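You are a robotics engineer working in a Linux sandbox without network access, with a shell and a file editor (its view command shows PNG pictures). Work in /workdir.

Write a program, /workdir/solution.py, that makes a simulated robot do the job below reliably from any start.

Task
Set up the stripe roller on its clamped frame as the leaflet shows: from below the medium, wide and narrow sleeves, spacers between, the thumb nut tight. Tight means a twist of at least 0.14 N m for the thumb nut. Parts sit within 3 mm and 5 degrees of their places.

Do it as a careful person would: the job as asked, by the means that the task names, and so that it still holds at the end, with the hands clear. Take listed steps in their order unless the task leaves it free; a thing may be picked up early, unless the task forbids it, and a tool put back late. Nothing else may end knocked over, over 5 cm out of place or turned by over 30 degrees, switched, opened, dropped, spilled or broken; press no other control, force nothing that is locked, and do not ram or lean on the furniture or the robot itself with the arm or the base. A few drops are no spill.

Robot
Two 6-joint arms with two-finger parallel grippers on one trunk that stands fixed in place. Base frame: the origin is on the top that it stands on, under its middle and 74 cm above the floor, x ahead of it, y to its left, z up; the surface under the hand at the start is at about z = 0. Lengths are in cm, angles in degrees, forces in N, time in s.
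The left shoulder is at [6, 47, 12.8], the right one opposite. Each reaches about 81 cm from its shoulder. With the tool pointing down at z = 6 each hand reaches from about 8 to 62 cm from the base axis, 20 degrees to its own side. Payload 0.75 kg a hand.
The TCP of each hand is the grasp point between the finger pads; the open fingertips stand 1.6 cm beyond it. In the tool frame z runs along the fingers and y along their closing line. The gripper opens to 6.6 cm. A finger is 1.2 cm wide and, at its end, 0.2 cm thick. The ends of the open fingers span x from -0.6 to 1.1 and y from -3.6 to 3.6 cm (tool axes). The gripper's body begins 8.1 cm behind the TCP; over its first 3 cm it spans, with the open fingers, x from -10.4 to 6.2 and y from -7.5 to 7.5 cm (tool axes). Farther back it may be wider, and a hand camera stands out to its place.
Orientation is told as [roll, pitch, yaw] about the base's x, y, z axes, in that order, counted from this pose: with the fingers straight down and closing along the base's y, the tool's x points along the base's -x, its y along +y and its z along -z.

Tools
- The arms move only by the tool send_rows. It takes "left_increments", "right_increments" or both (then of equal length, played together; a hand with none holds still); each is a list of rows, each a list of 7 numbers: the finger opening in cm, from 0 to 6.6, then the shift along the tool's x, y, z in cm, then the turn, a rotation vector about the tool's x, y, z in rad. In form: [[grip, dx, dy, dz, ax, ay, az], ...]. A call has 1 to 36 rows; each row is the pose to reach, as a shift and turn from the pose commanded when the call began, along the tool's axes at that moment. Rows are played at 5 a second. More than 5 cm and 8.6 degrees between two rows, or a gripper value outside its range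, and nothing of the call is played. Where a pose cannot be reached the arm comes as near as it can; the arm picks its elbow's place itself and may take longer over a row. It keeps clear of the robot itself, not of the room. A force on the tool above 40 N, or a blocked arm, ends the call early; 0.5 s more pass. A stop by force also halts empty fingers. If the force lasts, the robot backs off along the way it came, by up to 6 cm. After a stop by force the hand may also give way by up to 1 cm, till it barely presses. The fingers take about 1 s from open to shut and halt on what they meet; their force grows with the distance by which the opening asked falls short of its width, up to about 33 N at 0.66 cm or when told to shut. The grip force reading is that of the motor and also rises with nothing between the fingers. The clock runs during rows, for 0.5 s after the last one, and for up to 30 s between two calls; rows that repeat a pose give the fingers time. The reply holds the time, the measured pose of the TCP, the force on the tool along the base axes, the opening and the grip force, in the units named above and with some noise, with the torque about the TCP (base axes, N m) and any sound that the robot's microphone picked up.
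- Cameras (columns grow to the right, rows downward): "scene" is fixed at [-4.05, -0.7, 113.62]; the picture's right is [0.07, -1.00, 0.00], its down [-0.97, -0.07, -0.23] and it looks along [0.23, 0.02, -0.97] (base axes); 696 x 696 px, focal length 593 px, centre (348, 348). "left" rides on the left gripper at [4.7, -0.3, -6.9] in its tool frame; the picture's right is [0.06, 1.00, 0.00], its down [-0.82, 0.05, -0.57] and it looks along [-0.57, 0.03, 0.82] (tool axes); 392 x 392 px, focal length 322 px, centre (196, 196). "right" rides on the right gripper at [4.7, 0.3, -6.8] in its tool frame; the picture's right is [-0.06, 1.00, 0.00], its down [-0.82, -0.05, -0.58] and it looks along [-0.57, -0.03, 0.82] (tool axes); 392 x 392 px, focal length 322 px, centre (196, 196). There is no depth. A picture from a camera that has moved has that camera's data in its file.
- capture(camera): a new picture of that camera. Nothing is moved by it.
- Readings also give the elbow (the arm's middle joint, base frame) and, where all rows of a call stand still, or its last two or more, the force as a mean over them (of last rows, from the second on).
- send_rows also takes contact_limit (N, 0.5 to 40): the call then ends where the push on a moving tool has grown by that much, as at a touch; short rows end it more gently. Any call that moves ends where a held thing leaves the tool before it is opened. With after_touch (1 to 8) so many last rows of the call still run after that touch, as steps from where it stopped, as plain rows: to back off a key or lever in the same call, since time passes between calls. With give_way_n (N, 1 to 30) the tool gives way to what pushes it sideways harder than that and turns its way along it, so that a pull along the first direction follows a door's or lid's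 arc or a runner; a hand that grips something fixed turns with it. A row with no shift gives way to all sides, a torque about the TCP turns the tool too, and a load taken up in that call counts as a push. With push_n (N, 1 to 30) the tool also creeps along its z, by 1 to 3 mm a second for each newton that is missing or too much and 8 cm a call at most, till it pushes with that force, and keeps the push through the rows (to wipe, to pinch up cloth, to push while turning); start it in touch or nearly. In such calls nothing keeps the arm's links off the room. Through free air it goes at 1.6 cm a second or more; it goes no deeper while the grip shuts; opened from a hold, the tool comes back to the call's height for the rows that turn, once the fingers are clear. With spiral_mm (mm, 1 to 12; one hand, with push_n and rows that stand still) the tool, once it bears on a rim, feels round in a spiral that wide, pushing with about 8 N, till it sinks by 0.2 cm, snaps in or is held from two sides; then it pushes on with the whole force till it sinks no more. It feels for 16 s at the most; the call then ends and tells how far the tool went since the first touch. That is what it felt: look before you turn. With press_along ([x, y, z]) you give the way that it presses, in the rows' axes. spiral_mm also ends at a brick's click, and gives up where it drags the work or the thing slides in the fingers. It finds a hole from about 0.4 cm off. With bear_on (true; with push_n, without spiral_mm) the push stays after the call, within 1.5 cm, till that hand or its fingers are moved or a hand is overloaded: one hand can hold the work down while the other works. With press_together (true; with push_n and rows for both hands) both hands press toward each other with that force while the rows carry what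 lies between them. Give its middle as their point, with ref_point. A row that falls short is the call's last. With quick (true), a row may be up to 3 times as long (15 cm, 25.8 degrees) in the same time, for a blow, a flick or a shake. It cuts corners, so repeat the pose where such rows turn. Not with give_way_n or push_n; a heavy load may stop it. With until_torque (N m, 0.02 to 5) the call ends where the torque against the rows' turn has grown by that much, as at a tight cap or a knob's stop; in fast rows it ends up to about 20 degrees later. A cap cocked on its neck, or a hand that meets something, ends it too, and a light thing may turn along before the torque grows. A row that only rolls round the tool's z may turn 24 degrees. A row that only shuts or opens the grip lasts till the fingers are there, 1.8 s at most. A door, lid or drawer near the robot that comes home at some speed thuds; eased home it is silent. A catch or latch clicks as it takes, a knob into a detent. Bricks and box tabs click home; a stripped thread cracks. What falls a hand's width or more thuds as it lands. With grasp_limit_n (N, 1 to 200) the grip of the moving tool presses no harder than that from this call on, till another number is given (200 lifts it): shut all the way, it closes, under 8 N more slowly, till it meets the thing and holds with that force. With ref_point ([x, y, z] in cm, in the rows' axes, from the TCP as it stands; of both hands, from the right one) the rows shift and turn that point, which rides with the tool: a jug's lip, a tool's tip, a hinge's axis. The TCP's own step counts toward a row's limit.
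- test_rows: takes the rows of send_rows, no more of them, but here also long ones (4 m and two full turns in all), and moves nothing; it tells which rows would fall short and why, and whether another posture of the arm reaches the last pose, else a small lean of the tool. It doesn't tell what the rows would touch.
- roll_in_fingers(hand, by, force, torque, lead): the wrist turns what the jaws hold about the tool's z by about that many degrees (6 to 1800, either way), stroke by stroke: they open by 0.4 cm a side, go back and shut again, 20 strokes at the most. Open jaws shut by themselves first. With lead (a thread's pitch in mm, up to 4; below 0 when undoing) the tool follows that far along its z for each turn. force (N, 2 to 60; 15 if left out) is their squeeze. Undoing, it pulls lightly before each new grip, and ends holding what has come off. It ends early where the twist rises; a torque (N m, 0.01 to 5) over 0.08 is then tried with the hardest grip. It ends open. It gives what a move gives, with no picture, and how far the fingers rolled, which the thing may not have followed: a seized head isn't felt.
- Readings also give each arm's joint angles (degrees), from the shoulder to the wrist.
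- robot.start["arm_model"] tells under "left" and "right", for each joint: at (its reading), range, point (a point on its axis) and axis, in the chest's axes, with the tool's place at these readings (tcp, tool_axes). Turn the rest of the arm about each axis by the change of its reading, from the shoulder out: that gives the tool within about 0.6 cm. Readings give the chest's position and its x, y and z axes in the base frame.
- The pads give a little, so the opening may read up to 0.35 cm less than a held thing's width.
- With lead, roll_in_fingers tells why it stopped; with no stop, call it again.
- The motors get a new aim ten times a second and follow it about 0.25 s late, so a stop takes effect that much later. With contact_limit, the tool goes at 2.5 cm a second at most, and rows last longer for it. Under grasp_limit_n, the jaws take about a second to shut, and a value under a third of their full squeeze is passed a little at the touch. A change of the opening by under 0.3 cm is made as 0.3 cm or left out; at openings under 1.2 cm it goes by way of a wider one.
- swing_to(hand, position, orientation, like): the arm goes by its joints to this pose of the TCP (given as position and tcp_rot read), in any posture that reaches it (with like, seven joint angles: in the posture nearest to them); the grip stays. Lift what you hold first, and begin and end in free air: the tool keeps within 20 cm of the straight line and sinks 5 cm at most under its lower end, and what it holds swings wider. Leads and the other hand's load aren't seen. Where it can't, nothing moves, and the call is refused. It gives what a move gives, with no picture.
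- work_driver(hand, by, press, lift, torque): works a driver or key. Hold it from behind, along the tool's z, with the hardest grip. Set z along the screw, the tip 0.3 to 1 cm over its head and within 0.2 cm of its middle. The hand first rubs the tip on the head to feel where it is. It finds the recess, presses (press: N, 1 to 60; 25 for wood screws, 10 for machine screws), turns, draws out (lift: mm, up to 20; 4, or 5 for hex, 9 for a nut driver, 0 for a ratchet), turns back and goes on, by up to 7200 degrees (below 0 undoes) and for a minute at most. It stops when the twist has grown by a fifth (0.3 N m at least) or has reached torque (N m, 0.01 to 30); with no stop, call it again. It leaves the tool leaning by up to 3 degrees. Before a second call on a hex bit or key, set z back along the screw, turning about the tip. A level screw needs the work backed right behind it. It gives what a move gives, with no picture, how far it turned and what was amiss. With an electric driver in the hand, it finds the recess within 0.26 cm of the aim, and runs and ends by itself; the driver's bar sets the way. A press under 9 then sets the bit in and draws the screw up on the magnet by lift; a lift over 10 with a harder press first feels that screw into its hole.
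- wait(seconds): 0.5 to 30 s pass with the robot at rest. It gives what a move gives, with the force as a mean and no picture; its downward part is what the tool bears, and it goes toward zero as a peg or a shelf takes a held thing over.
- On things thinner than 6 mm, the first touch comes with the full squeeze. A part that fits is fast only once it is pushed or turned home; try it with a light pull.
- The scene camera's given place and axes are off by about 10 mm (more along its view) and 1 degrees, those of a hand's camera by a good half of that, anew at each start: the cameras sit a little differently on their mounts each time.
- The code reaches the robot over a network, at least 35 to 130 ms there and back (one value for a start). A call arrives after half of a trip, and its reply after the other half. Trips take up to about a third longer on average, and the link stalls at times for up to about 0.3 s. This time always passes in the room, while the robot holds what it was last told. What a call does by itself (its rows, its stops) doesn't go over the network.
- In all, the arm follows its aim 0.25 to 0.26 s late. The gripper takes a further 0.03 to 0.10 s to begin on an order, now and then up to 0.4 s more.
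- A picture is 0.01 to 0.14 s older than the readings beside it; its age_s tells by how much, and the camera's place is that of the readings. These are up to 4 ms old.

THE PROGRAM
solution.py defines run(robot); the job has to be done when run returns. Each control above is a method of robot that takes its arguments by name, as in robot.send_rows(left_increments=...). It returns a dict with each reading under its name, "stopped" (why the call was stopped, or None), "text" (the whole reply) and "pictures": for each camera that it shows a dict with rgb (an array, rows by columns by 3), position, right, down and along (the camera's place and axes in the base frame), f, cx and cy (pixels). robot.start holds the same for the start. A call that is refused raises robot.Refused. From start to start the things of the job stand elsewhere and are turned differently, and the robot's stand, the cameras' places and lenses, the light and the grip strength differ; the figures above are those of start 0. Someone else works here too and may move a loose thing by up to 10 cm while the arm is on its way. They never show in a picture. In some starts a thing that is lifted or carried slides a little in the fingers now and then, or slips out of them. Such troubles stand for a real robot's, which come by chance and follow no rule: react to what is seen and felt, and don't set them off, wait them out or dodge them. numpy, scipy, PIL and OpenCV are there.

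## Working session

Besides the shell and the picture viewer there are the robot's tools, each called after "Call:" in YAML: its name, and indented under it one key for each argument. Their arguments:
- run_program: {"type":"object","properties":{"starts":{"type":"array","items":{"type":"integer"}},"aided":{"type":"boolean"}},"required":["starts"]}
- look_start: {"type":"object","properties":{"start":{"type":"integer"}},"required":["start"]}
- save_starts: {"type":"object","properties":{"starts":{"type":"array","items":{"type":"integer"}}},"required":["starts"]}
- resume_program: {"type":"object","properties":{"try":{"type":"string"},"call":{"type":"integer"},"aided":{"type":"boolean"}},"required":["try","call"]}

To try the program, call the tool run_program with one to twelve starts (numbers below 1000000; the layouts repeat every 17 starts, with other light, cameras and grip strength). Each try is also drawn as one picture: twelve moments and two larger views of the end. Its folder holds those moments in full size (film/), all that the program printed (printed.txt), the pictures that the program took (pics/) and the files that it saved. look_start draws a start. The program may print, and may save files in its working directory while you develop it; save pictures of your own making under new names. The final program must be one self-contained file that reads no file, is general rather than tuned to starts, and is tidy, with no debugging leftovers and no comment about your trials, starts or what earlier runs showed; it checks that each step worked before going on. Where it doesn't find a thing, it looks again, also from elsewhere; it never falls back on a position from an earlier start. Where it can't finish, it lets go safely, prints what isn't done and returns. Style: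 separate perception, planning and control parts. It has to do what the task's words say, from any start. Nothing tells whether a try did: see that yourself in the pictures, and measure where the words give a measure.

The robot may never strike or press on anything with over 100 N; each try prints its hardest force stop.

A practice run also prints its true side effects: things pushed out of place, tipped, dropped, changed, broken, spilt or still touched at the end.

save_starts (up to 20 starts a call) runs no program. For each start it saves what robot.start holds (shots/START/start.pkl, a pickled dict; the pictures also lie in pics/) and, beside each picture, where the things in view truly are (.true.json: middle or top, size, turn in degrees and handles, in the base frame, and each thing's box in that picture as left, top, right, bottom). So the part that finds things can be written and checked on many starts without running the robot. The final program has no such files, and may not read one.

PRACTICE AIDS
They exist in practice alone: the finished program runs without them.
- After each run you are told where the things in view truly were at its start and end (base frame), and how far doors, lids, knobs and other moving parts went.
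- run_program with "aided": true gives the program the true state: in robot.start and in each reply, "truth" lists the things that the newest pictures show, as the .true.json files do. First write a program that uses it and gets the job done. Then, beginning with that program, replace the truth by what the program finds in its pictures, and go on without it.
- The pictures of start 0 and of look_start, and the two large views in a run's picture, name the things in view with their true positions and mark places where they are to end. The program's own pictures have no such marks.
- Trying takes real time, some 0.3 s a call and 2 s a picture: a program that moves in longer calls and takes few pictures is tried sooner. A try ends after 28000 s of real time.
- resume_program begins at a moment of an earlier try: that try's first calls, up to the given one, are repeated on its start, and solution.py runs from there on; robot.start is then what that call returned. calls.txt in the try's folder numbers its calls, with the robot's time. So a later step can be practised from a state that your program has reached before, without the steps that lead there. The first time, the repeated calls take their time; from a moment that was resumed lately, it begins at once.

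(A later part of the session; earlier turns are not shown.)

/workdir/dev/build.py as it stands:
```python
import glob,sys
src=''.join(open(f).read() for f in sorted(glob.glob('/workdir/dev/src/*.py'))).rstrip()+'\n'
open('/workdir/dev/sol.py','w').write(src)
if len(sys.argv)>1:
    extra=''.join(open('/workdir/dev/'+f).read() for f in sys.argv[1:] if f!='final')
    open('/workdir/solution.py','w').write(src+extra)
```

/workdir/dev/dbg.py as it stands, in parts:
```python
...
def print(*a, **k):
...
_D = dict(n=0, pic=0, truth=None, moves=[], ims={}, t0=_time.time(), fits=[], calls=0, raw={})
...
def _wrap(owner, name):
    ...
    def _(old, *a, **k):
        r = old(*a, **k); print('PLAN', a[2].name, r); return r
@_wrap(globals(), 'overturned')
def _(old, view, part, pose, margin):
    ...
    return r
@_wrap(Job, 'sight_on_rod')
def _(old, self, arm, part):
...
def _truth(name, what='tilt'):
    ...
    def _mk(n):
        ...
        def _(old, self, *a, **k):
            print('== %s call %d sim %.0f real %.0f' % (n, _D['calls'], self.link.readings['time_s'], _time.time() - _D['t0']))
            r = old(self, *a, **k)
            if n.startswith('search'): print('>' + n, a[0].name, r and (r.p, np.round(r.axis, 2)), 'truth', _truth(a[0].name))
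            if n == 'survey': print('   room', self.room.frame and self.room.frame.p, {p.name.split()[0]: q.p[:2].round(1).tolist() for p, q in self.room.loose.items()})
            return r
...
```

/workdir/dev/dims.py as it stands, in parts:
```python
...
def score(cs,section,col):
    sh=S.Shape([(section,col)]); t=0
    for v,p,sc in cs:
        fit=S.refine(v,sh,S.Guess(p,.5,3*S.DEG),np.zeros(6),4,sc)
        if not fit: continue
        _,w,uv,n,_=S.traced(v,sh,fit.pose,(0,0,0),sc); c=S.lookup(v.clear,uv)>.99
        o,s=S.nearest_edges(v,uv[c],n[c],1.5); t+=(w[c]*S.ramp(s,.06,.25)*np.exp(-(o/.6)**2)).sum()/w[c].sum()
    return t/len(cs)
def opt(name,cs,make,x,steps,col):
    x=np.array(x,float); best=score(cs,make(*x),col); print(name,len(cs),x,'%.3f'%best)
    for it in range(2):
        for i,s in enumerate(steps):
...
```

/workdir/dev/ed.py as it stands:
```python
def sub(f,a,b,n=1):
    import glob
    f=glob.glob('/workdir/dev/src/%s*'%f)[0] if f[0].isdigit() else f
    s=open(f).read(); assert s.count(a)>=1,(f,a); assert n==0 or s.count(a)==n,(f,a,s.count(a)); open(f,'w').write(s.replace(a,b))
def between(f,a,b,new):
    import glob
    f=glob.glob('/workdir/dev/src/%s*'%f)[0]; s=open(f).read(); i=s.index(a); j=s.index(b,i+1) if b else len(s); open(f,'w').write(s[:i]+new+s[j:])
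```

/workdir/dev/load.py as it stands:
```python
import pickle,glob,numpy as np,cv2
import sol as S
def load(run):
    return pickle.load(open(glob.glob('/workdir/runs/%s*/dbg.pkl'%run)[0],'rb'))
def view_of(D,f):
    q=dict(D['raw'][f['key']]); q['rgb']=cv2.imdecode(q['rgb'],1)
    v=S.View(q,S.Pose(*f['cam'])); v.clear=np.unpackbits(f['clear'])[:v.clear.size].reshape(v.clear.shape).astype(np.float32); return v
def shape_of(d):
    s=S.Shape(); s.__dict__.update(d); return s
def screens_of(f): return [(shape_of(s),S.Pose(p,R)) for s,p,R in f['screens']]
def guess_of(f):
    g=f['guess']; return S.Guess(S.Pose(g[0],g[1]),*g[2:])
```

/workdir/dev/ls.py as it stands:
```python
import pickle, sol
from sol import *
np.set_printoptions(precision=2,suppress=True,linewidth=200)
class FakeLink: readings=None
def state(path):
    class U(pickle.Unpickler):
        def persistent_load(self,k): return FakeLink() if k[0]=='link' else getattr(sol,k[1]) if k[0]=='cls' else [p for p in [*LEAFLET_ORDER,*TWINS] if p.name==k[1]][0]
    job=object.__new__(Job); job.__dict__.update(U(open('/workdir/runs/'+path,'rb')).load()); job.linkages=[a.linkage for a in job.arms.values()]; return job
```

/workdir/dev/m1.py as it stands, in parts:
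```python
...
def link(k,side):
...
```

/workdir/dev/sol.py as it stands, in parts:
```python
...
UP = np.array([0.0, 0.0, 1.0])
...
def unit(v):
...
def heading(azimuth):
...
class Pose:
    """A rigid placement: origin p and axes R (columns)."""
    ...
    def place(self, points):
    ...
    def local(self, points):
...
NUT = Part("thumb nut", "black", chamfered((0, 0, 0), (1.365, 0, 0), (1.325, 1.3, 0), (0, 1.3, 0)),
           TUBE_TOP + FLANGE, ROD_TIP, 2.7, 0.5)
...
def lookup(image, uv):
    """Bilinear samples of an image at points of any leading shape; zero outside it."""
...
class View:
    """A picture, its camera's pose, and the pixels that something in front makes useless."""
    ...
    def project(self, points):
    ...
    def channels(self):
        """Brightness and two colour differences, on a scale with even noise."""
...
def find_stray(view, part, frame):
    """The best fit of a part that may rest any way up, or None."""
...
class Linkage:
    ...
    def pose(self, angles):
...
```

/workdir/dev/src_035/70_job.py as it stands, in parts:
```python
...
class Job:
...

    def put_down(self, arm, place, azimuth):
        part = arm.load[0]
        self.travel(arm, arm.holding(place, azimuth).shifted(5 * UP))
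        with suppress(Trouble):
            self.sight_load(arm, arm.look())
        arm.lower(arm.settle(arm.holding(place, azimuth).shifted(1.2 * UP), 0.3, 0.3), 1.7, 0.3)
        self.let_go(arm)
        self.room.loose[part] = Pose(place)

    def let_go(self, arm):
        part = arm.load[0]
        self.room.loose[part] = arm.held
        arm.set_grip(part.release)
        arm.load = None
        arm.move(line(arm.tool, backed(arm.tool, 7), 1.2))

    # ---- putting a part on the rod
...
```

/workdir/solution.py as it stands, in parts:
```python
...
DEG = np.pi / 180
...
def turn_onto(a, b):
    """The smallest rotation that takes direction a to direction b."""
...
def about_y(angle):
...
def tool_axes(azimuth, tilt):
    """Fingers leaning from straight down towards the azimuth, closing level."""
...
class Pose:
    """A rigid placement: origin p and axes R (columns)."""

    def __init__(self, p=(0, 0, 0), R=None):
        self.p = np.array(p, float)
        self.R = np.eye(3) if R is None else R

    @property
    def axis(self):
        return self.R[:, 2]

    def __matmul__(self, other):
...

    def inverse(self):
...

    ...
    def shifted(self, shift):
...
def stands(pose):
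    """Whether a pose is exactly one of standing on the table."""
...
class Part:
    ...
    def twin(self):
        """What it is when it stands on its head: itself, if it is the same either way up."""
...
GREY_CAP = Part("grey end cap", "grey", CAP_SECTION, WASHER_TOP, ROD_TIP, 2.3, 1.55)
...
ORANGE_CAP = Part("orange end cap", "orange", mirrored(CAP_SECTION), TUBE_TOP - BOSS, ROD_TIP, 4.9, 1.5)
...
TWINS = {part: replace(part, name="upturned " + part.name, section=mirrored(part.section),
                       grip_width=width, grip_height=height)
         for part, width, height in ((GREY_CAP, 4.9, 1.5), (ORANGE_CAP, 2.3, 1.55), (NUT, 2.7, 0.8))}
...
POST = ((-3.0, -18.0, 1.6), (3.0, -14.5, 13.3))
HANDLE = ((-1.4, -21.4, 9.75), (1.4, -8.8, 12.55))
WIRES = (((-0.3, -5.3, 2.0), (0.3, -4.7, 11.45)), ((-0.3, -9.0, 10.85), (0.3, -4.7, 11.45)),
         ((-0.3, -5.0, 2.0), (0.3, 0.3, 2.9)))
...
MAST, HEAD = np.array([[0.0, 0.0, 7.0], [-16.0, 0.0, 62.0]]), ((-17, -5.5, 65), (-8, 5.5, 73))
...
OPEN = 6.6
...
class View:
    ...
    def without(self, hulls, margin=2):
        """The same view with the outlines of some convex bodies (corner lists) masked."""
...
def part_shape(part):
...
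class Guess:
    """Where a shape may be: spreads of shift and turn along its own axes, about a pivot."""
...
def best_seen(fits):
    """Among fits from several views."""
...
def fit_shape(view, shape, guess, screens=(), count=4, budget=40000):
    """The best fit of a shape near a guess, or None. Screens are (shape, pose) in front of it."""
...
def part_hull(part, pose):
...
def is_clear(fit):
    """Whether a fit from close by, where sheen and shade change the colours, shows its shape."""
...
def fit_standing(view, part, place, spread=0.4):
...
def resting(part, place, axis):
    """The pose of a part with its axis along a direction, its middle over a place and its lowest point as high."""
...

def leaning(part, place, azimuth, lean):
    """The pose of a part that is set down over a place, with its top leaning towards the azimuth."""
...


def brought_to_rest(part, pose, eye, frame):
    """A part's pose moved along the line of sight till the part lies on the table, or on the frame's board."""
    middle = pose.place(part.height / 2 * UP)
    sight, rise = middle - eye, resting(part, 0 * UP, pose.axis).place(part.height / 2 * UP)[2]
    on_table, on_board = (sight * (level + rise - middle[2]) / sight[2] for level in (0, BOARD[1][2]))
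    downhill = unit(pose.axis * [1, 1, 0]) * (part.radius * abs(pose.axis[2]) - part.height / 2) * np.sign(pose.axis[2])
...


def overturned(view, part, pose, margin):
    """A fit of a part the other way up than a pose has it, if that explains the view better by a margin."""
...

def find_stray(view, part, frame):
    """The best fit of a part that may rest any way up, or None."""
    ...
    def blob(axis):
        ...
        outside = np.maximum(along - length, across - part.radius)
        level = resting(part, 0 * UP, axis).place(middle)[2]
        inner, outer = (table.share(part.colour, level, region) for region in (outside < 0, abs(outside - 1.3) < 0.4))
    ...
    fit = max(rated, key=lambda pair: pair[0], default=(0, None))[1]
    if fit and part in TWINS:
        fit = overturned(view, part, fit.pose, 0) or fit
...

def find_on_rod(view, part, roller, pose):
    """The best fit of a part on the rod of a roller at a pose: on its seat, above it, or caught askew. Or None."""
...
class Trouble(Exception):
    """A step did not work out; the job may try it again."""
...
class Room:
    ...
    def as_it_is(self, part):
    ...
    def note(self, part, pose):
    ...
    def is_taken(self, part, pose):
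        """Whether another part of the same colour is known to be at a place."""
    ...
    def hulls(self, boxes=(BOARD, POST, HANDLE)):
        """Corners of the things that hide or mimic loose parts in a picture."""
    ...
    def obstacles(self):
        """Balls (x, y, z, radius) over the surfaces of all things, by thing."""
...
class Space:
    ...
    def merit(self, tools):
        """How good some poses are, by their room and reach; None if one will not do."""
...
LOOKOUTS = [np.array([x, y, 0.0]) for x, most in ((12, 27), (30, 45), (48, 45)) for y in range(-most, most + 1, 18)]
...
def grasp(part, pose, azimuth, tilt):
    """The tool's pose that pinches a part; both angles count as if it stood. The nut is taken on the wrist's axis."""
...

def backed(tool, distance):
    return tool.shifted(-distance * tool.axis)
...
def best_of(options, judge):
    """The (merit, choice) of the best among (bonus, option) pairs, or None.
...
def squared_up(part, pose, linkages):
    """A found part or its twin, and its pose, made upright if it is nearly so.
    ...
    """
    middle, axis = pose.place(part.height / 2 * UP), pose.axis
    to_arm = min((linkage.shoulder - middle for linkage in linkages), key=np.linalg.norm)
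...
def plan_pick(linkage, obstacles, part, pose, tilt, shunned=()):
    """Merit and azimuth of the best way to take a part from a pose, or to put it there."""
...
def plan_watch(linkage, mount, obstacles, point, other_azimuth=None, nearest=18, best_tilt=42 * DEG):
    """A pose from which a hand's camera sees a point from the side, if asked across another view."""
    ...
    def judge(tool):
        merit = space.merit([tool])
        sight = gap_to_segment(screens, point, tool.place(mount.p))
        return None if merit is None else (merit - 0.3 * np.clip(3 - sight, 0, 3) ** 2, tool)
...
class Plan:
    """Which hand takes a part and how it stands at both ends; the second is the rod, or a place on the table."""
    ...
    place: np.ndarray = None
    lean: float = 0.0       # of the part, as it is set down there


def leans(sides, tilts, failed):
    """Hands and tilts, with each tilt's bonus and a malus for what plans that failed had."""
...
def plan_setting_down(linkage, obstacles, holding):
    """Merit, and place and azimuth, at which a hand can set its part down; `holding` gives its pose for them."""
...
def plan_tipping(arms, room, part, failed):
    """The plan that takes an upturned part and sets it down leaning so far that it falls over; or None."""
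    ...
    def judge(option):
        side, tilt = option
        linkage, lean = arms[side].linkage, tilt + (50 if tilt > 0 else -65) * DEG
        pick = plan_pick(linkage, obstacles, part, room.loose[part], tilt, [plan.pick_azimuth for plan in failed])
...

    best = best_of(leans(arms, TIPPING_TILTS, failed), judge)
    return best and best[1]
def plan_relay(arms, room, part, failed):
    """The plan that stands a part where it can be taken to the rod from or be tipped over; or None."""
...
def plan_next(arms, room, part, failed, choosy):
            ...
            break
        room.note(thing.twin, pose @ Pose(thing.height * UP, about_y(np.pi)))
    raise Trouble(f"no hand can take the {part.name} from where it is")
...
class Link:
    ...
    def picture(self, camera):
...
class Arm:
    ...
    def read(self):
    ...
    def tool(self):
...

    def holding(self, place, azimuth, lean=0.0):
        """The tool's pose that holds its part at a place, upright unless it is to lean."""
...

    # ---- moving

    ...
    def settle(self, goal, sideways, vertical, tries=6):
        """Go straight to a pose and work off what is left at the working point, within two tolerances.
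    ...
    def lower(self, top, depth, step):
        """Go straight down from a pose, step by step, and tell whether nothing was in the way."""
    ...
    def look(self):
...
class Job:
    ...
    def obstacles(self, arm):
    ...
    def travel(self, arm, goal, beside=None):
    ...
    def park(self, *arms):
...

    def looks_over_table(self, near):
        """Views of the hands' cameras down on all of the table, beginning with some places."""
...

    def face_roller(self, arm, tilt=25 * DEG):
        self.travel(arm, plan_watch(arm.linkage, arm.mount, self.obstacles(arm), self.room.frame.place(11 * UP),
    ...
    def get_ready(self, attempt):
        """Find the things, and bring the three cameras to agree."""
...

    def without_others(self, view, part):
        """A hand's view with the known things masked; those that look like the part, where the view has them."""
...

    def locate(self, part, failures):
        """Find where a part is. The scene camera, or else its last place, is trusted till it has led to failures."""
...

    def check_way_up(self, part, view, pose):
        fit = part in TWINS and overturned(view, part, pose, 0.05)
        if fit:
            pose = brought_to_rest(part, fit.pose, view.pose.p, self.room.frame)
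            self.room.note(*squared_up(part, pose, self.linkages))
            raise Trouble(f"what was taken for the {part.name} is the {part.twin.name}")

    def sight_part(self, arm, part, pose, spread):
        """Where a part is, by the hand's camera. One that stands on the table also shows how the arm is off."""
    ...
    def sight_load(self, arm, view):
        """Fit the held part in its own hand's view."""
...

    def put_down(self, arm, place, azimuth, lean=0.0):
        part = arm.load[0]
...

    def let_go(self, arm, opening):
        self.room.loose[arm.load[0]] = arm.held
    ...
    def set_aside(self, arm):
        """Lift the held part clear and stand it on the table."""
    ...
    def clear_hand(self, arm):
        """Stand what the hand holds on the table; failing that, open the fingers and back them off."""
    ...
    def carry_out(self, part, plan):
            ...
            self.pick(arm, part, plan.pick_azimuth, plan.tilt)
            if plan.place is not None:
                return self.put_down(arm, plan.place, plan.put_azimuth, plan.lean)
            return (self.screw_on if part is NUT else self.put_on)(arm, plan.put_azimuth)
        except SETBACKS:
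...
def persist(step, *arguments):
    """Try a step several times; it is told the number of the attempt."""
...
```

View /workdir/runs/036_start1/film.png

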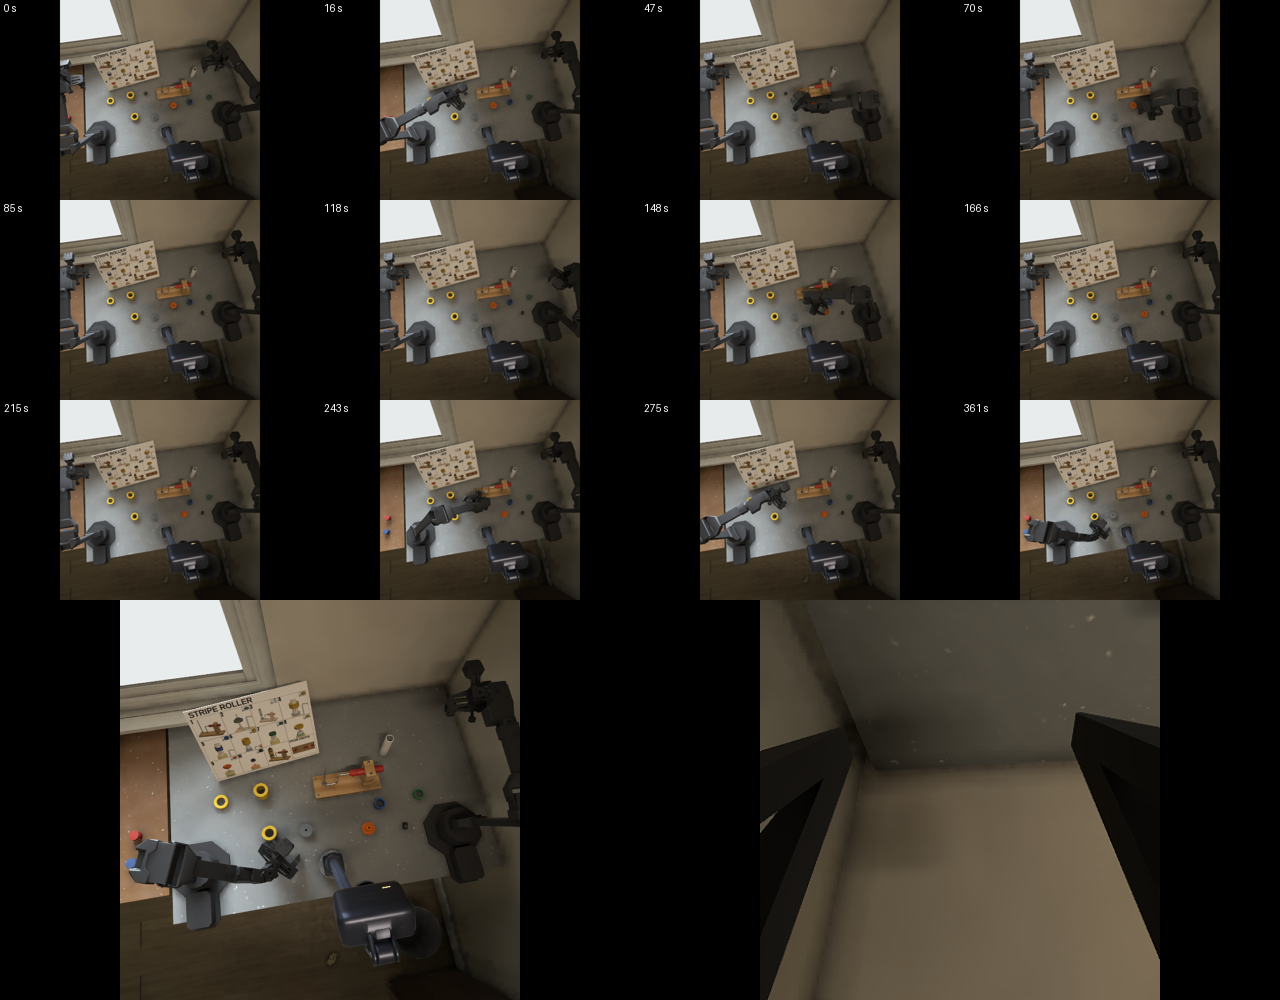

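```bash
cd /workdir/dev; cat > t19.py <<'EOF'
from load import *
from sol import *
import sys,os
np.set_printoptions(precision=2,suppress=True,linewidth=200)
def hole(view,part,pose):
    eye=pose.local(view.pose.p); level=part.height*(eye[2]>0)*UP; facing=abs(unit(eye-level)[2])
    around=np.array([heading(a) for a in np.arange(12)*np.pi/6])
    steps=np.arange(-.4,.41,.1); centres=np.array([level+[x,y,0] for x,y in product(steps,steps)])
    val=lambda r: lookup(view.channels[...,0].copy(),view.project(pose.place(centres[:,None]+r*around)))
    inner=val(0.12).mean(1); outer=np.sort(val(0.62),1)[:,2]
    return facing,(outer-inner).max(),np.median(outer),(1-inner/outer).max()
rows=[]
for run in sorted(glob.glob('/workdir/runs/03[0-6]_*')):
    if not os.path.exists(run+'/dbg.pkl'): continue
    D=pickle.load(open(run+'/dbg.pkl','rb'))
    for f in D['fits']:
        if f['who']=='sight_part' and f['fit'] and np.max(f['guess'][2])>1 and f['shape']['bodies'][0][1]=='black':
            print(os.path.basename(run),f['key'],'s%.2f'%f['fit'][2],np.array(hole(view_of(D,f),NUT,Pose(*f['fit'][:2]))))
D=load('036_start2')
for key in ('046_left','049_left','051_left','053_left','055_left'):
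    q=dict(D['raw'][key]); q['rgb']=cv2.imdecode(q['rgb'],1); v=View(q)
    f=find_stray(v,NUT,Pose([30,-5,0])); print(key,f.support,f.pose.p,f.pose.axis,np.array(hole(v,NUT,f.pose)))
EOF
python3 t19.py
```

```text
034_start37 449_left s0.42 [ 0.29 -0.1   7.54 -0.01]
034_start37 478_right s0.97 [ 0.65 -0.22  7.03 -0.03]
034_start37 502_right s0.91 [0.95 0.06 6.99 0.01]
034_start91 402_left s0.94 [0.54 0.06 6.64 0.01]
034_start91 424_right s0.91 [ 0.94 -0.01  7.38 -0.  ]
035_start22 401_left s0.87 [ 0.76 -0.08  6.21 -0.01]
035_start22 427_right s0.85 [ 0.97 -0.52  7.59 -0.07]
035_start30 393_left s0.92 [ 0.62 -0.    6.91 -0.  ]
035_start30 416_right s0.83 [ 0.98 -0.15  7.7  -0.02]
035_start31 395_left s0.89 [ 0.81 -0.25  7.13 -0.04]
035_start31 418_right s0.79 [ 0.97 -0.18  7.39 -0.02]
035_start32 425_right s0.81 [ 0.97 -0.24  6.89 -0.03]
035_start33 367_left s0.88 [ 0.85 -0.22  6.81 -0.03]
035_start33 392_right s0.90 [ 0.96 -0.14  6.65 -0.02]
035_start35 418_left s0.94 [0.81 0.04 6.6  0.01]
035_start35 442_right s0.89 [ 0.96 -0.26  6.56 -0.04]
035_start36 414_right s0.93 [ 0.91 -0.33  6.79 -0.05]
035_start38 379_right s0.85 [ 0.93 -0.27  6.89 -0.04]
035_start38 402_right s0.78 [0.97 0.01 6.9  0.  ]
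035_start46 480_left s0.91 [ 0.7  -0.17  6.91 -0.02]
035_start46 506_right s0.89 [ 0.96 -0.09  7.72 -0.01]
035_start46 619_left s0.83 [0.51 0.06 5.7  0.01]
035_start46 647_right s0.91 [ 0.97 -0.16  7.94 -0.02]
035_start46 755_right s0.88 [ 0.96 -0.17  7.65 -0.02]
035_start46 897_right s0.91 [ 0.96 -0.25  8.01 -0.03]
035_start46 1006_right s0.87 [ 0.95 -0.34  8.41 -0.04]
035_start46 1112_right s0.91 [ 0.96 -0.3   7.31 -0.04]
035_start57 408_left s0.92 [0.55 0.09 7.33 0.01]
035_start57 432_right s0.91 [ 0.93 -0.08  7.41 -0.01]
036_start1 018_right s0.92 [ 0.41 -0.16  7.57 -0.02]
036_start2 017_left s0.87 [0.37 0.13 7.54 0.02]
046_left 0.9511534593840225 [ 8.37 17.79  1.36] [-0.17  0.98 -0.02] [0.44 2.05 5.51 0.35]
049_left 0.9303903858587684 [ 8.1  19.14  1.36] [ 0.16 -0.99  0.01] [0.4  1.9  6.19 0.3 ]
051_left 0.6963044725542495 [23.38  7.56  1.35] [0.82 0.56 0.15] [0.04 0.   0.    nan]
053_left 0.6755046054734388 [ 9.09 18.14  0.02] [-0.01 -0.01  1.  ] [0.68 0.14 5.89 0.02]
055_left 0.8103102983841904 [-19.46 -59.3    0.05] [-0.02  0.03  1.  ] [ 0.04 -0.01  5.42 -0.  ]/workdir/dev/t19.py:11: RuntimeWarning: divide by zero encountered in divide
  return facing,(outer-inner).max(),np.median(outer),(1-inner/outer).max()
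/workdir/dev/t19.py:11: RuntimeWarning: invalid value encountered in divide
  return facing,(outer-inner).max(),np.median(outer),(1-inner/outer).max()
```

```bash
cd /workdir/dev; cat > e.py <<'EOF'
from ed import *
sub('20','''    @property
    def opening''','''    def middle(self, pose):
        return pose.place(self.height / 2 * UP)

    def overturned(self, pose):
        """The pose of its twin in the same place."""
        return pose @ Pose(self.height * UP, about_y(np.pi))

    @property
    def opening''')
between('40','def leaning(','def brought_to_rest(','')
between('40','def overturned(','def find_stray(','''def darkest_spot(view, pose, level):
    """How much darker than its surroundings a small spot near the middle of a part's end face is."""
    around, steps = np.array([heading(a) for a in np.arange(12) * np.pi / 6]), np.linspace(-0.4, 0.4, 9)
    centres = np.array([[[x, y, level]] for x, y in product(steps, steps)])
    spot, ring = (lookup(view.channels, view.project(pose.place(centres + r * around)))[..., 0] for r in (0.12, 0.62))
    return (np.sort(ring, 1)[:, 2] - spot.mean(1)).max()


def seen_overturned(view, part, pose, margin):
    """The part's pose if the view shows it the other way up than a pose has it; else None.

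    A cap tells by which outline fits better, by a margin. The nut has its hole on one side only.
    """
    if NUT in (part, part.twin):
        eye = pose.local(view.pose.p)
        level = part.height * (eye[2] > 0)
        dark = darkest_spot(view, pose, level)
        is_wrong = dark < 0.4 if (part is NUT) == (level == 0) else dark > 0.9
        return part.overturned(pose) if is_wrong and abs(unit(eye - level * UP)[2]) > 0.35 else None
    waist = part.waist * UP
    same, other = (fit_shape(view, part_shape(part), Guess(way, 0.25, 2 * DEG, pivot=waist), budget=4000)
                   for way in (pose, pose @ Pose(2 * waist, about_y(np.pi))))
    if not same or not is_clear(other):
        return None
    gain = other.length * (other.support - 0.5) - same.length * (same.support - 0.5)
    return other.pose if gain > margin * min(same.length, other.length) else None


''')
between('40','''    if fit and part in TWINS:''','def find_on_rod','''    if not fit:
        return None
    pose = part in TWINS and seen_overturned(view, part, fit.pose, 0) or fit.pose
    return replace(fit, pose=brought_to_rest(part, pose, view.pose.p, frame))


''')
sub('40','''    middle = pose.place(part.height / 2 * UP)
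    sight, rise = middle - eye, resting(part, 0 * UP, pose.axis).place(part.height / 2 * UP)[2]
''','''    middle = part.middle(pose)
    sight, rise = middle - eye, part.middle(resting(part, 0 * UP, pose.axis))[2]
''')
sub('40','resting(part, 0 * UP, axis).place(middle)[2]','part.middle(resting(part, 0 * UP, axis))[2]')
sub('50','middle, axis = pose.place(part.height / 2 * UP), pose.axis','middle, axis = part.middle(pose), pose.axis')
sub('50','pose @ Pose(thing.height * UP, about_y(np.pi))','thing.overturned(pose)')
sub('50','''def backed(tool''','''def setting_down(part, grip, place, axes):
    """The tool's pose, with given axes, in which a part that it holds at a grip rests on a place."""
    return Pose(resting(part, place, axes @ grip.axis).p - axes @ grip.p, axes)


def backed(tool''')
sub('50','''    lean: float = 0.0       # of the part, as it is set down there
''','''    tipping: float = None   # the hand's tilt there, if the part is to fall over
''')
between('50','''        linkage, lean = arms''','''    best = best_of(leans(arms, TIPPING''','''        linkage, tipping = arms[side].linkage, (-48 if tilt > 0 else 62) * DEG
        grip = grasp(part, Pose(), 0, tilt).inverse()
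        pick = plan_pick(linkage, obstacles, part, room.loose[part], tilt, [plan.pick_azimuth for plan in failed])
        put = pick and plan_setting_down(
            linkage, others, lambda spot, azimuth: setting_down(part, grip, spot, tool_axes(azimuth, tipping)))
        return put and (pick[0] + min(0, put[0] - 2), Plan(side, tilt, pick[1], put[1][1], put[1][0], tipping))

''')
sub('50','''        merit = space.merit([tool])
        sight''','''        merit = space.merit([tool]) if tool.p[2] > 4 else None
        sight''')
between('60','    def holding(','    # ---- moving','''    def holding(self, place, azimuth, tilt=None):
        """The tool's pose that holds its part on a place: upright, unless the hand is to have a given tilt."""
        part, grip = self.load
        axes = tool_axes(azimuth, np.arctan2(-grip.axis[0], -grip.axis[2]) if tilt is None else tilt)
        return setting_down(part, grip, place, turn_onto(axes @ grip.axis, UP) @ axes if tilt is None else axes)

''')
between('70','    def put_down(','    def let_go','''    def put_down(self, arm, place, azimuth):
        part = arm.load[0]
        self.travel(arm, arm.holding(place, azimuth).shifted(5 * UP))
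        with suppress(Trouble):
            self.sight_load(arm, arm.look())
        arm.lower(arm.settle(arm.holding(place, azimuth).shifted(1.2 * UP), 0.3, 0.3), 1.7, 0.3)
        self.let_go(arm, part.release)
        self.room.loose[part] = Pose(place)

    def tip_over(self, arm, place, azimuth, tilt):
        goal = arm.holding(place, azimuth, tilt)
        self.travel(arm, goal.shifted(5 * UP))
        arm.lower(arm.settle(goal.shifted(1.2 * UP), 0.3, 0.3), 1.0, 0.3)
        self.let_go(arm, OPEN)

''')
sub('70','''            if plan.place is not None:
                return self.put_down(arm, plan.place, plan.put_azimuth, plan.lean)
''','''            if plan.tipping:
                return self.tip_over(arm, plan.place, plan.put_azimuth, plan.tipping)
            if plan.place is not None:
                return self.put_down(arm, plan.place, plan.put_azimuth)
''')
between('70','    def check_way_up','    def sight_part','''    def check_way_up(self, part, view, pose):
        pose = part in TWINS and seen_overturned(view, part, pose, 0.05)
        if pose:
            self.room.note(*squared_up(part, brought_to_rest(part, pose, view.pose.p, self.room.frame), self.linkages))
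            raise Trouble(f"what was taken for the {part.name} is the {part.twin.name}")

''')
between('70','    def looks_over_table','    def face_roller','''    def look_at(self, spot, nearest, tilt, across=None):
        """A view of a place on the table by the nearer hand's camera."""
        arm = self.arms["left" if spot[1] > 0 else "right"]
        self.park(self.other(arm))
        self.travel(arm, plan_watch(arm.linkage, arm.mount, self.obstacles(arm), spot, across, nearest, tilt))
        return arm.look().without(self.stand)

    def looks_over_table(self, near):
        """Views down on all of the table, beginning with some places."""
        grid = sorted(LOOKOUTS, key=lambda spot: min((np.linalg.norm(spot - place) for place in near), default=0))
        for spot in near + grid:
            with suppress(Trouble):
                yield self.look_at(spot, 34, -17 * DEG)

''')
between('70','    def without_others','    def locate','''    def sight_stray(self, view, part):
        """Find a part in a hand's view. Known things are masked; those that look like it, where the view has them."""
        room = self.room
        view = view.without(room.hulls((POST, HANDLE, *WIRES)))
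        for other, pose in room.loose.items():
            if other is not part:
                fit = other.colour == part.colour and stands(pose) and fit_standing(view, other, pose.p, 1.0)
                view = view.without([part_hull(other, fit.pose if fit else pose)])
        fit = find_stray(view, part, room.frame)
        return fit if fit and not room.is_taken(part, fit.pose) else None

    def sight_closely(self, part, pose):
        """Find a part again from close by, looking at one of its ends."""
        middle, across = part.middle(pose), np.arctan2(pose.axis[0], -pose.axis[1])
        with suppress(Trouble):
            fit = self.sight_stray(self.look_at(middle, 19 + part.height, 0, across), part)
            return fit if fit and np.linalg.norm(part.middle(fit.pose) - middle) < 4 else None

    def search_table(self, part, near):
        """Where and how a part rests, by the hands' cameras."""
        fits, enough = [], {"grey": 0.65, "black": 0.82}.get(part.colour, 0.72)
        for view in self.looks_over_table(near):
            far = self.sight_stray(view, part)
            close = far and far.support > enough - 0.15 and self.sight_closely(part, far.pose)
            for fit, least in ((close, enough - 0.08), (far, enough)):
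                if fit and fit.support > least and fit.seen > 0.85:
                    return fit.pose
            fits += [far, close]
        if not any(fits):
            raise Trouble(f"the {part.name} is not to be seen")
        return best_seen(fits).pose

''')
between_=open('dbg.py').read()
i=between_.index("@_wrap(globals(), 'overturned')"); j=between_.index("@_wrap(Job, 'sight_on_rod')")
open('dbg.py','w').write(between_[:i]+"""@_wrap(globals(), 'seen_overturned')
def _(old, view, part, pose, margin):
    r = old(view, part, pose, margin); w = part.waist * UP
    if NUT in (part, part.twin):
        eye = pose.local(view.pose.p); level = part.height * (eye[2] > 0)
        print('   WAYUP[%d]' % _D['calls'], part.name, 'axis', pose.axis, 'level', level, 'facing %.2f dark %.2f' % (abs(unit(eye - level * UP)[2]), darkest_spot(view, pose, level)), bool(r), _truth(part.name)); return r
    a, b = [fit_shape(view, part_shape(part), Guess(q, 0.25, 2 * DEG, pivot=w), budget=4000) for q in (pose, pose @ Pose(2 * w, about_y(np.pi)))]
    if a and b: print('   WAYUP[%d]' % _D['calls'], part.name, 'axis z %.2f' % pose.axis[2], 's %.2f %.2f gain %.2f margin %.2f' % (a.support, b.support, (b.length * (b.support - .5) - a.length * (a.support - .5)) / min(a.length, b.length), margin), bool(r), _truth(part.name))
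    return r
"""+between_[j:])
sub('dbg.py',"print('PLAN', a[2].name, r)","print('PLAN', a[2].name, old.__name__, r and (r.side, round(r.tilt / DEG), round(r.pick_azimuth / DEG), round(r.put_azimuth / DEG), r.place, r.tipping))")
EOF
python3 e.py
cat > ex4.py <<'EOF'

# dev experiment: turn the nut and the caps over, forget it, then bring each upright again
def _exp(robot):
    job = Job(robot); job.get_ready(0); room = job.room
    rng = np.random.default_rng(int(abs(robot.start['left_position'][0]) * 1000 + abs(robot.start['right_position'][1]) * 77))
    def show(what, part): job.park(); job.link.picture('scene'); print('>' + what, part.name, _truth(part.name))
    class Ready(Exception): pass
    old = Job.bring_over
    def stop(self, arm, az):
        part = arm.load[0]; self.link.picture('scene'); print('>READY', part.name, _truth(part.name)); self.set_aside(arm); raise Ready()
    Job.bring_over = stop
    for part in (NUT, ORANGE_CAP, GREY_CAP):
        try:
            job.locate(part, 0)
            plan = plan_tipping(job.arms, room, part, [])
            if not plan:
                job.carry_out(part, plan_relay(job.arms, room, part, [])); job.locate(part, 0); plan = plan_tipping(job.arms, room, part, [])
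            job.carry_out(part, plan); show('TIPPED', part)
            if part is not ORANGE_CAP and rng.random() < 0.6:
                job.locate(part, 0); th = room.as_it_is(part)
                if th is part: room.note(part.twin, part.overturned(room.loose[part]))
                plan = plan_relay(job.arms, room, part.twin, [])
                if plan: job.carry_out(part.twin, plan); show('ON HEAD', part)
            room.note(part, Pose(room.loose[room.as_it_is(part)].p * [1, 1, 0]))
            persist(job.fit, part, [])
        except Ready: show('END', part)
        except Trouble as e:
            print('>FAIL', part.name, e)
            for a in job.arms.values(): job.clear_hand(a)
def run(robot):
    try: _exp(robot)
    except Exception: print('CRASH', _tb.format_exc())
    finally:
        _pickle.dump(dict(strays=_D.get('strays'), moves=_D['moves'], fits=_D['fits'], raw=_D['raw']), open('dbg.pkl', 'wb')); print('END calls', _D['calls'], 'real %.0f' % (_time.time() - _D['t0']))
EOF
sed -i "s/print('>' + n, a\[0\].name, r and (r.p, np.round(r.axis, 2))/(r or n == 'search_table') and print('>' + n, a[0].name, r and (r.p.round(1), np.round(r.axis, 2))/" dbg.py
python3 build.py dbg.py ex4.py; python3 -c "import ast;ast.parse(open('/workdir/solution.py').read())"; python3 t17.py
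```

```text
[ 59.62 -23.46   2.24] [ 0.36 -0.51 -0.78]
upturned grey end cap [ 60.37 -24.52   0.59] [-0.36  0.51  0.78]
    plan_tipping None 0.3sTraceback (most recent call last):
  File "/workdir/dev/t17.py", line 11, in <module>
    tr(plan_tipping,job.arms,room,th,[]); tr(plan_relay,job.arms,room,th,[])
                                          ~~^^^^^^^^^^^^^^^^^^^^^^^^^^^^^^^^
  File "/workdir/dev/t17.py", line 7, in tr
    print('   ',f.__name__,r if not isinstance(r,Plan) else (r.side,round(r.tilt/DEG),round(r.pick_azimuth/DEG),round(r.put_azimuth/DEG),r.place,round(r.lean/DEG)),'%.1fs'%(time.time()-t)); return r
                                                                                                                                                       ^^^^^^
AttributeError: 'Plan' object has no attribute 'lean'
```

Call:
run_program:
  starts: [1,2,3]
  aided: true

```text
start 1: the program ran to its end; ended at 1719 s after 816 calls; force stops 0; side effects: none; picture: runs/037_start1/film.png
truly, at the start (base frame, cm): grey end cap middle [12.7, 7.0, 1.1], turned 139.0 degrees; orange end cap middle [19.2, -8.8, 1.1], turned -143.0 degrees; core tube middle [41.4, -28.4, 6.0], turned -50.0 degrees; medium roller sleeve middle [15.3, 21.2, 1.3], turned -85.0 degrees; blue spacer middle [19.9, -21.7, 1.2], turned -16.0 degrees; wide roller sleeve middle [31.9, 22.2, 2.1], turned 97.0 degrees; green spacer middle [21.4, -37.8, 0.7], turned -17.0 degrees; narrow roller sleeve middle [30.7, 38.2, 0.7], turned -64.0 degrees; thumb nut middle [32.5, 10.8, 0.8], turned -135.0 degrees; red tester pot middle [22.5, 70.0, 1.5], turned -85.0 degrees; leaflet middle [51.8, 19.6, 13.3], turned -82.0 degrees; blue tester pot middle [12.5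, 71.0, 1.5], turned -110.0 degrees
truly, at the end (base frame, cm): grey end cap middle [14.7, 6.2, 1.1], turned 30.0 degrees; orange end cap middle [14.9, -4.0, 1.1], turned 163.0 degrees; core tube middle [41.4, -28.4, 6.0], turned -50.0 degrees; medium roller sleeve middle [15.3, 21.2, 1.3], turned -85.0 degrees; blue spacer middle [20.0, -21.7, 1.2], turned -15.0 degrees; wide roller sleeve middle [31.9, 22.2, 2.1], turned 97.0 degrees; green spacer middle [21.4, -37.8, 0.7], turned -17.0 degrees; narrow roller sleeve middle [30.7, 38.2, 0.7], turned -64.0 degrees; thumb nut middle [10.9, -16.1, 0.8], turned -72.0 degrees; leaflet middle [51.8, 19.6, 13.3], turned -82.0 degrees
again: the grey end cap is not where it was
[406] Trying again: the grey end cap is not where it was
[417] >search_table grey end cap (array([18.1,  7.3,  2.2]), array([-0.09,  0.11, -0.99])) truth [([18.3, 7.5, 1.1], 180)]
[428] Trying again: the upturned grey end cap is not where it was
[434] >search_table upturned grey end cap (array([18. ,  7.5,  0.1]), array([ 0.07, -0.06,  1.  ])) truth [([18.3, 7.5, 1.1], 180)]
[462] >search_table upturned grey end cap (array([14.4,  6.6,  0.1]), array([ 0.07, -0.04,  1.  ])) truth [([14.6, 6.6, 1.1], 180)]
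[488] >search_table upturned grey end cap (array([14.1,  6.6,  0. ]), array([ 0.05, -0.  ,  1.  ])) truth [([14.3, 6.7, 1.1], 180)]
[514] >search_table upturned grey end cap (array([14.4,  6.5,  0.1]), array([ 0.09, -0.07,  0.99])) truth [([14.8, 6.5, 1.1], 180)]
[541] >search_table upturned grey end cap (array([14.1,  6.9,  0. ]), array([ 0.04, -0.01,  1.  ])) truth [([14.3, 6.9, 1.1], 180)]
[561] Trying again: the grey end cap cannot be brought to the rod
[567] >search_table upturned grey end cap (array([14.4,  6.4,  0. ]), array([ 0.01, -0.01,  1.  ])) truth [([14.6, 6.3, 1.1], 180)]
[591] >search_table upturned grey end cap (array([14.7,  6.3,  0. ]), array([ 0.02, -0.03,  1.  ])) truth [([15.0, 6.2, 1.1], 180)]
[615] >search_table upturned grey end cap (array([13.7,  7.2,  0. ]), array([0.03, 0.  , 1.  ])) truth [([14.0, 7.1, 1.1], 180)]
[641] >search_table upturned grey end cap (array([14.2,  6.9,  0. ]), array([ 0.05, -0.01,  1.  ])) truth [([14.4, 6.7, 1.1], 180)]
[667] >search_table upturned grey end cap (array([14.4,  6.8,  0. ]), array([ 0.02, -0.02,  1.  ])) truth [([14.6, 6.6, 1.1], 180)]
[685] Trying again: the grey end cap cannot be brought to the rod
[691] >search_table upturned grey end cap (array([14.4,  7.1,  0. ]), array([ 0.01, -0.01,  1.  ])) truth [([14.6, 6.8, 1.1], 180)]
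[717] >search_table upturned grey end cap (array([14.3,  7.3,  0. ]), array([-0.  , -0.02,  1.  ])) truth [([14.4, 7.0, 1.1], 180)]
[741] >search_table upturned grey end cap (array([13.8,  7.5,  0. ]), array([ 0.03, -0.01,  1.  ])) truth [([13.9, 7.2, 1.1], 180)]
[766] >search_table upturned grey end cap (array([14.6,  6.7,  0.1]), array([ 0.05, -0.02,  1.  ])) truth [([14.6, 6.4, 1.1], 180)]
[794] >search_table upturned grey end cap (array([14.7,  7.6,  0. ]), array([ 0.03, -0.02,  1.  ])) truth [([14.7, 7.3, 1.1], 180)]
[813] >FAIL grey end cap the grey end cap cannot be brought to the rod
[816] END calls 816 real 1132

start 2: the program ran to its end; ended at 546 s after 286 calls; force stops 0; side effects: none; picture: runs/037_start2/film.png
truly, at the start (base frame, cm): grey end cap middle [31.6, 30.6, 1.1], turned 178.0 degrees; orange end cap middle [47.3, -13.5, 1.1], turned 17.0 degrees; core tube middle [27.0, -32.1, 6.0], turned -84.0 degrees; medium roller sleeve middle [25.2, 20.9, 1.3], turned 91.0 degrees; blue spacer middle [18.1, -12.6, 1.2], turned 151.0 degrees; wide roller sleeve middle [28.5, 11.2, 2.1], turned 171.0 degrees; green spacer middle [39.3, -41.4, 0.7], turned 25.0 degrees; narrow roller sleeve middle [36.3, 42.2, 0.7], turned 55.0 degrees; thumb nut middle [27.5, 1.8, 0.8], turned -63.0 degrees; leaflet middle [52.8, 23.6, 13.3], turned -91.0 degrees
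truly, at the end (base frame, cm): grey end cap middle [10.1, -11.9, 1.1], turned 168.0 degrees; orange end cap middle [14.0, 12.0, 1.1], turned 142.0 degrees; core tube middle [27.0, -32.1, 6.0], turned -84.0 degrees; medium roller sleeve middle [25.2, 20.9, 1.3], turned 91.0 degrees; blue spacer middle [24.7, -12.3, 1.2], turned 145.0 degrees; wide roller sleeve middle [28.5, 11.2, 2.1], turned 171.0 degrees; green spacer middle [39.3, -41.4, 0.7], turned 25.0 degrees; narrow roller sleeve middle [36.3, 42.2, 0.7], turned 55.0 degrees; thumb nut middle [18.0, 0.0, 0.8], turned -58.0 degrees; leaflet middle [52.8, 23.6, 13.3], turned -91.0 degrees
[35] >TIPPED thumb nut [([9.5, 20.0, 1.4], 90)]
[43] Trying again: the thumb nut is not where it was
[54] >search_table thumb nut (array([ 8.6, 20.5,  1.4]), array([ 0.17, -0.98, -0.01])) truth [([9.5, 20.0, 1.4], 90)]
[81] >search_table upturned thumb nut (array([17. ,  5.1,  1.4]), array([-0.02,  0.04, -1.  ])) truth [([17.8, 5.3, 0.8], 0)]
[92] >READY thumb nut [([17.9, 5.3, 3.5], 0)]
[104] CRASH caught                                                                                                                    ^^^^^^^^^^^^^
<run_path>._exp.<locals>.Ready

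[106] >END thumb nut [([18.0, 0.0, 0.8], 0)]
[126] >TIPPED orange end cap [([8.5, -27.9, 1.1], 0)]
[137] >READY orange end cap [([8.4, -27.5, 4.2], 2)]
[149] CRASH caught                                                                                                                    ^^^^^^^^^^^^^
<run_path>._exp.<locals>.Ready

[152] >END orange end cap [([14.0, 12.0, 1.1], 0)]
[175] >TIPPED grey end cap [([14.6, 26.9, 1.1], 180)]
[180] Trying again: what was taken for the grey end cap is the upturned grey end cap
[207] >search_table upturned grey end cap (array([  9.8, -27.8,   0. ]), array([-0.02,  0.01,  1.  ])) truth [([9.3, -28.2, 1.1], 180)]
[232] >search_table upturned grey end cap (array([12.4, 32.1,  0. ]), array([-0.02, -0.  ,  1.  ])) truth [([12.9, 32.0, 1.1], 180)]
[258] >search_table upturned grey end cap (array([ 11. , -12.6,   2.1]), array([ 0.  ,  0.01, -1.  ])) truth [([11.0, -13.0, 1.1], 0)]
[272] >READY grey end cap [([11.1, -12.4, 4.5], 2)]
[284] CRASH caught                                                                                                                    ^^^^^^^^^^^^^
<run_path>._exp.<locals>.Ready

[286] >END grey end cap [([10.1, -11.9, 1.1], 0)]
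[286] END calls 286 real 382

start 3: the program ran to its end; ended at 863 s after 439 calls; force stops 0; side effects: none; picture: runs/037_start3/film.png
truly, at the start (base frame, cm): grey end cap middle [27.5, 7.0, 1.1], turned 141.0 degrees; orange end cap middle [13.1, 2.0, 1.1], turned 167.0 degrees; core tube middle [16.2, -16.5, 6.0], turned 148.0 degrees; medium roller sleeve middle [15.3, 10.2, 1.3], turned -88.0 degrees; blue spacer middle [23.4, -9.6, 1.2], turned -27.0 degrees; wide roller sleeve middle [35.7, 20.6, 2.1], turned -179.0 degrees; green spacer middle [31.6, -30.8, 0.7], turned -45.0 degrees; narrow roller sleeve middle [17.5, 23.3, 0.7], turned -136.0 degrees; thumb nut middle [28.1, 13.9, 0.8], turned 44.0 degrees; leaflet middle [53.2, 12.7, 13.3], turned -97.0 degrees; right window middle [76.2, 55.3, 53.7], turned to 0.0 degrees (shut 0.0, open 40.0)
truly, at the end (base frame, cm): grey end cap middle [29.5, 11.6, 1.1], turned 135.0 degrees; orange end cap middle [17.4, -0.8, 1.1], turned -112.0 degrees; core tube middle [16.2, -16.5, 6.0], turned 148.0 degrees; medium roller sleeve middle [15.3, 10.2, 1.3], turned -88.0 degrees; blue spacer middle [23.4, -9.6, 1.2], turned -27.0 degrees; wide roller sleeve middle [35.7, 20.6, 2.1], turned -179.0 degrees; green spacer middle [31.6, -30.8, 0.7], turned -45.0 degrees; narrow roller sleeve middle [17.5, 23.3, 0.7], turned -136.0 degrees; thumb nut middle [13.4, -8.2, 0.8], turned 161.0 degrees; leaflet middle [53.2, 12.7, 13.3], turned -97.0 degrees
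truly, parts that move: right window turns from 0 (shut) to 40 (open) degrees: 0 at the start, 0 to 0 on the way, 0 at the end
  1.4]), array([-0.31, -0.95, -0.02])) truth [([9.7, 28.4, 1.4], 90)]
[81] >search_table upturned thumb nut (array([10.1, 16.1,  1.3]), array([-0.02,  0.02, -1.  ])) truth [([9.5, 16.2, 0.8], 0)]
[92] >READY thumb nut [([9.5, 15.7, 3.9], 1)]
[104] CRASH caught                                                                                                                    ^^^^^^^^^^^^^
<run_path>._exp.<locals>.Ready

[106] >END thumb nut [([13.4, -8.2, 0.8], 0)]
[128] >TIPPED orange end cap [([8.8, 23.7, 1.1], 0)]
[148] >READY orange end cap [([8.5, 23.2, 4.4], 1)]
[161] CRASH caught                                                                                                                    ^^^^^^^^^^^^^
<run_path>._exp.<locals>.Ready

[163] >END orange end cap [([17.4, -0.8, 1.1], 0)]
[185] >TIPPED grey end cap [([9.2, 19.2, 1.1], 180)]
[199] >search_table grey end cap (array([ 9.9, 19.3,  2.1]), array([ 0.02,  0.  , -1.  ])) truth [([9.2, 19.2, 1.1], 180)]
[225] >ON HEAD grey end cap [([29.3, 12.6, 1.1], 180)]
[230] Trying again: the grey end cap is not where it was
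[236] Trying again: what was taken for the grey end cap is the upturned grey end cap
[242] >search_table upturned grey end cap (array([29.9, 13. ,  0.1]), array([ 0.09, -0.11,  0.99])) truth [([29.3, 12.6, 1.1], 180)]
[271] >search_table upturned grey end cap (array([ 12.8, -31. ,   0. ]), array([ 0.01, -0.03,  1.  ])) truth [([12.5, -31.0, 1.1], 180)]
[302] >search_table upturned grey end cap (array([ 12.9, -31.4,   0. ]), array([ 0.01, -0.02,  1.  ])) truth [([12.4, -31.2, 1.1], 180)]
[334] >search_table upturned grey end cap (array([ 12.7, -30.8,   0.3]), array([ 0.28, -0.23,  0.93])) truth [([12.8, -30.9, 1.1], 180)]
[339] Trying again: the upturned grey end cap is not where it was
[347] >search_table upturned grey end cap (array([ 13.1, -31.4,   0. ]), array([ 0.03, -0.01,  1.  ])) truth [([12.8, -30.9, 1.1], 180)]
[378] >search_table upturned grey end cap (array([ 13. , -29.9,   0.3]), array([ 0.25, -0.25,  0.94])) truth [([13.1, -29.8, 1.1], 180)]
[406] >search_table upturned grey end cap (array([29.1, 10.3,  2.1]), array([ 0.01,  0.01, -1.  ])) truth [([28.2, 10.1, 1.1], 0)]
[423] >READY grey end cap [([28.3, 9.8, 4.2], 1)]
[437] CRASH caught                                                                                                                    ^^^^^^^^^^^^^
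<run_path>._exp.<locals>.Ready

[439] >END grey end cap [([29.5, 11.6, 1.1], 0)]
[439] END calls 439 real 615
```

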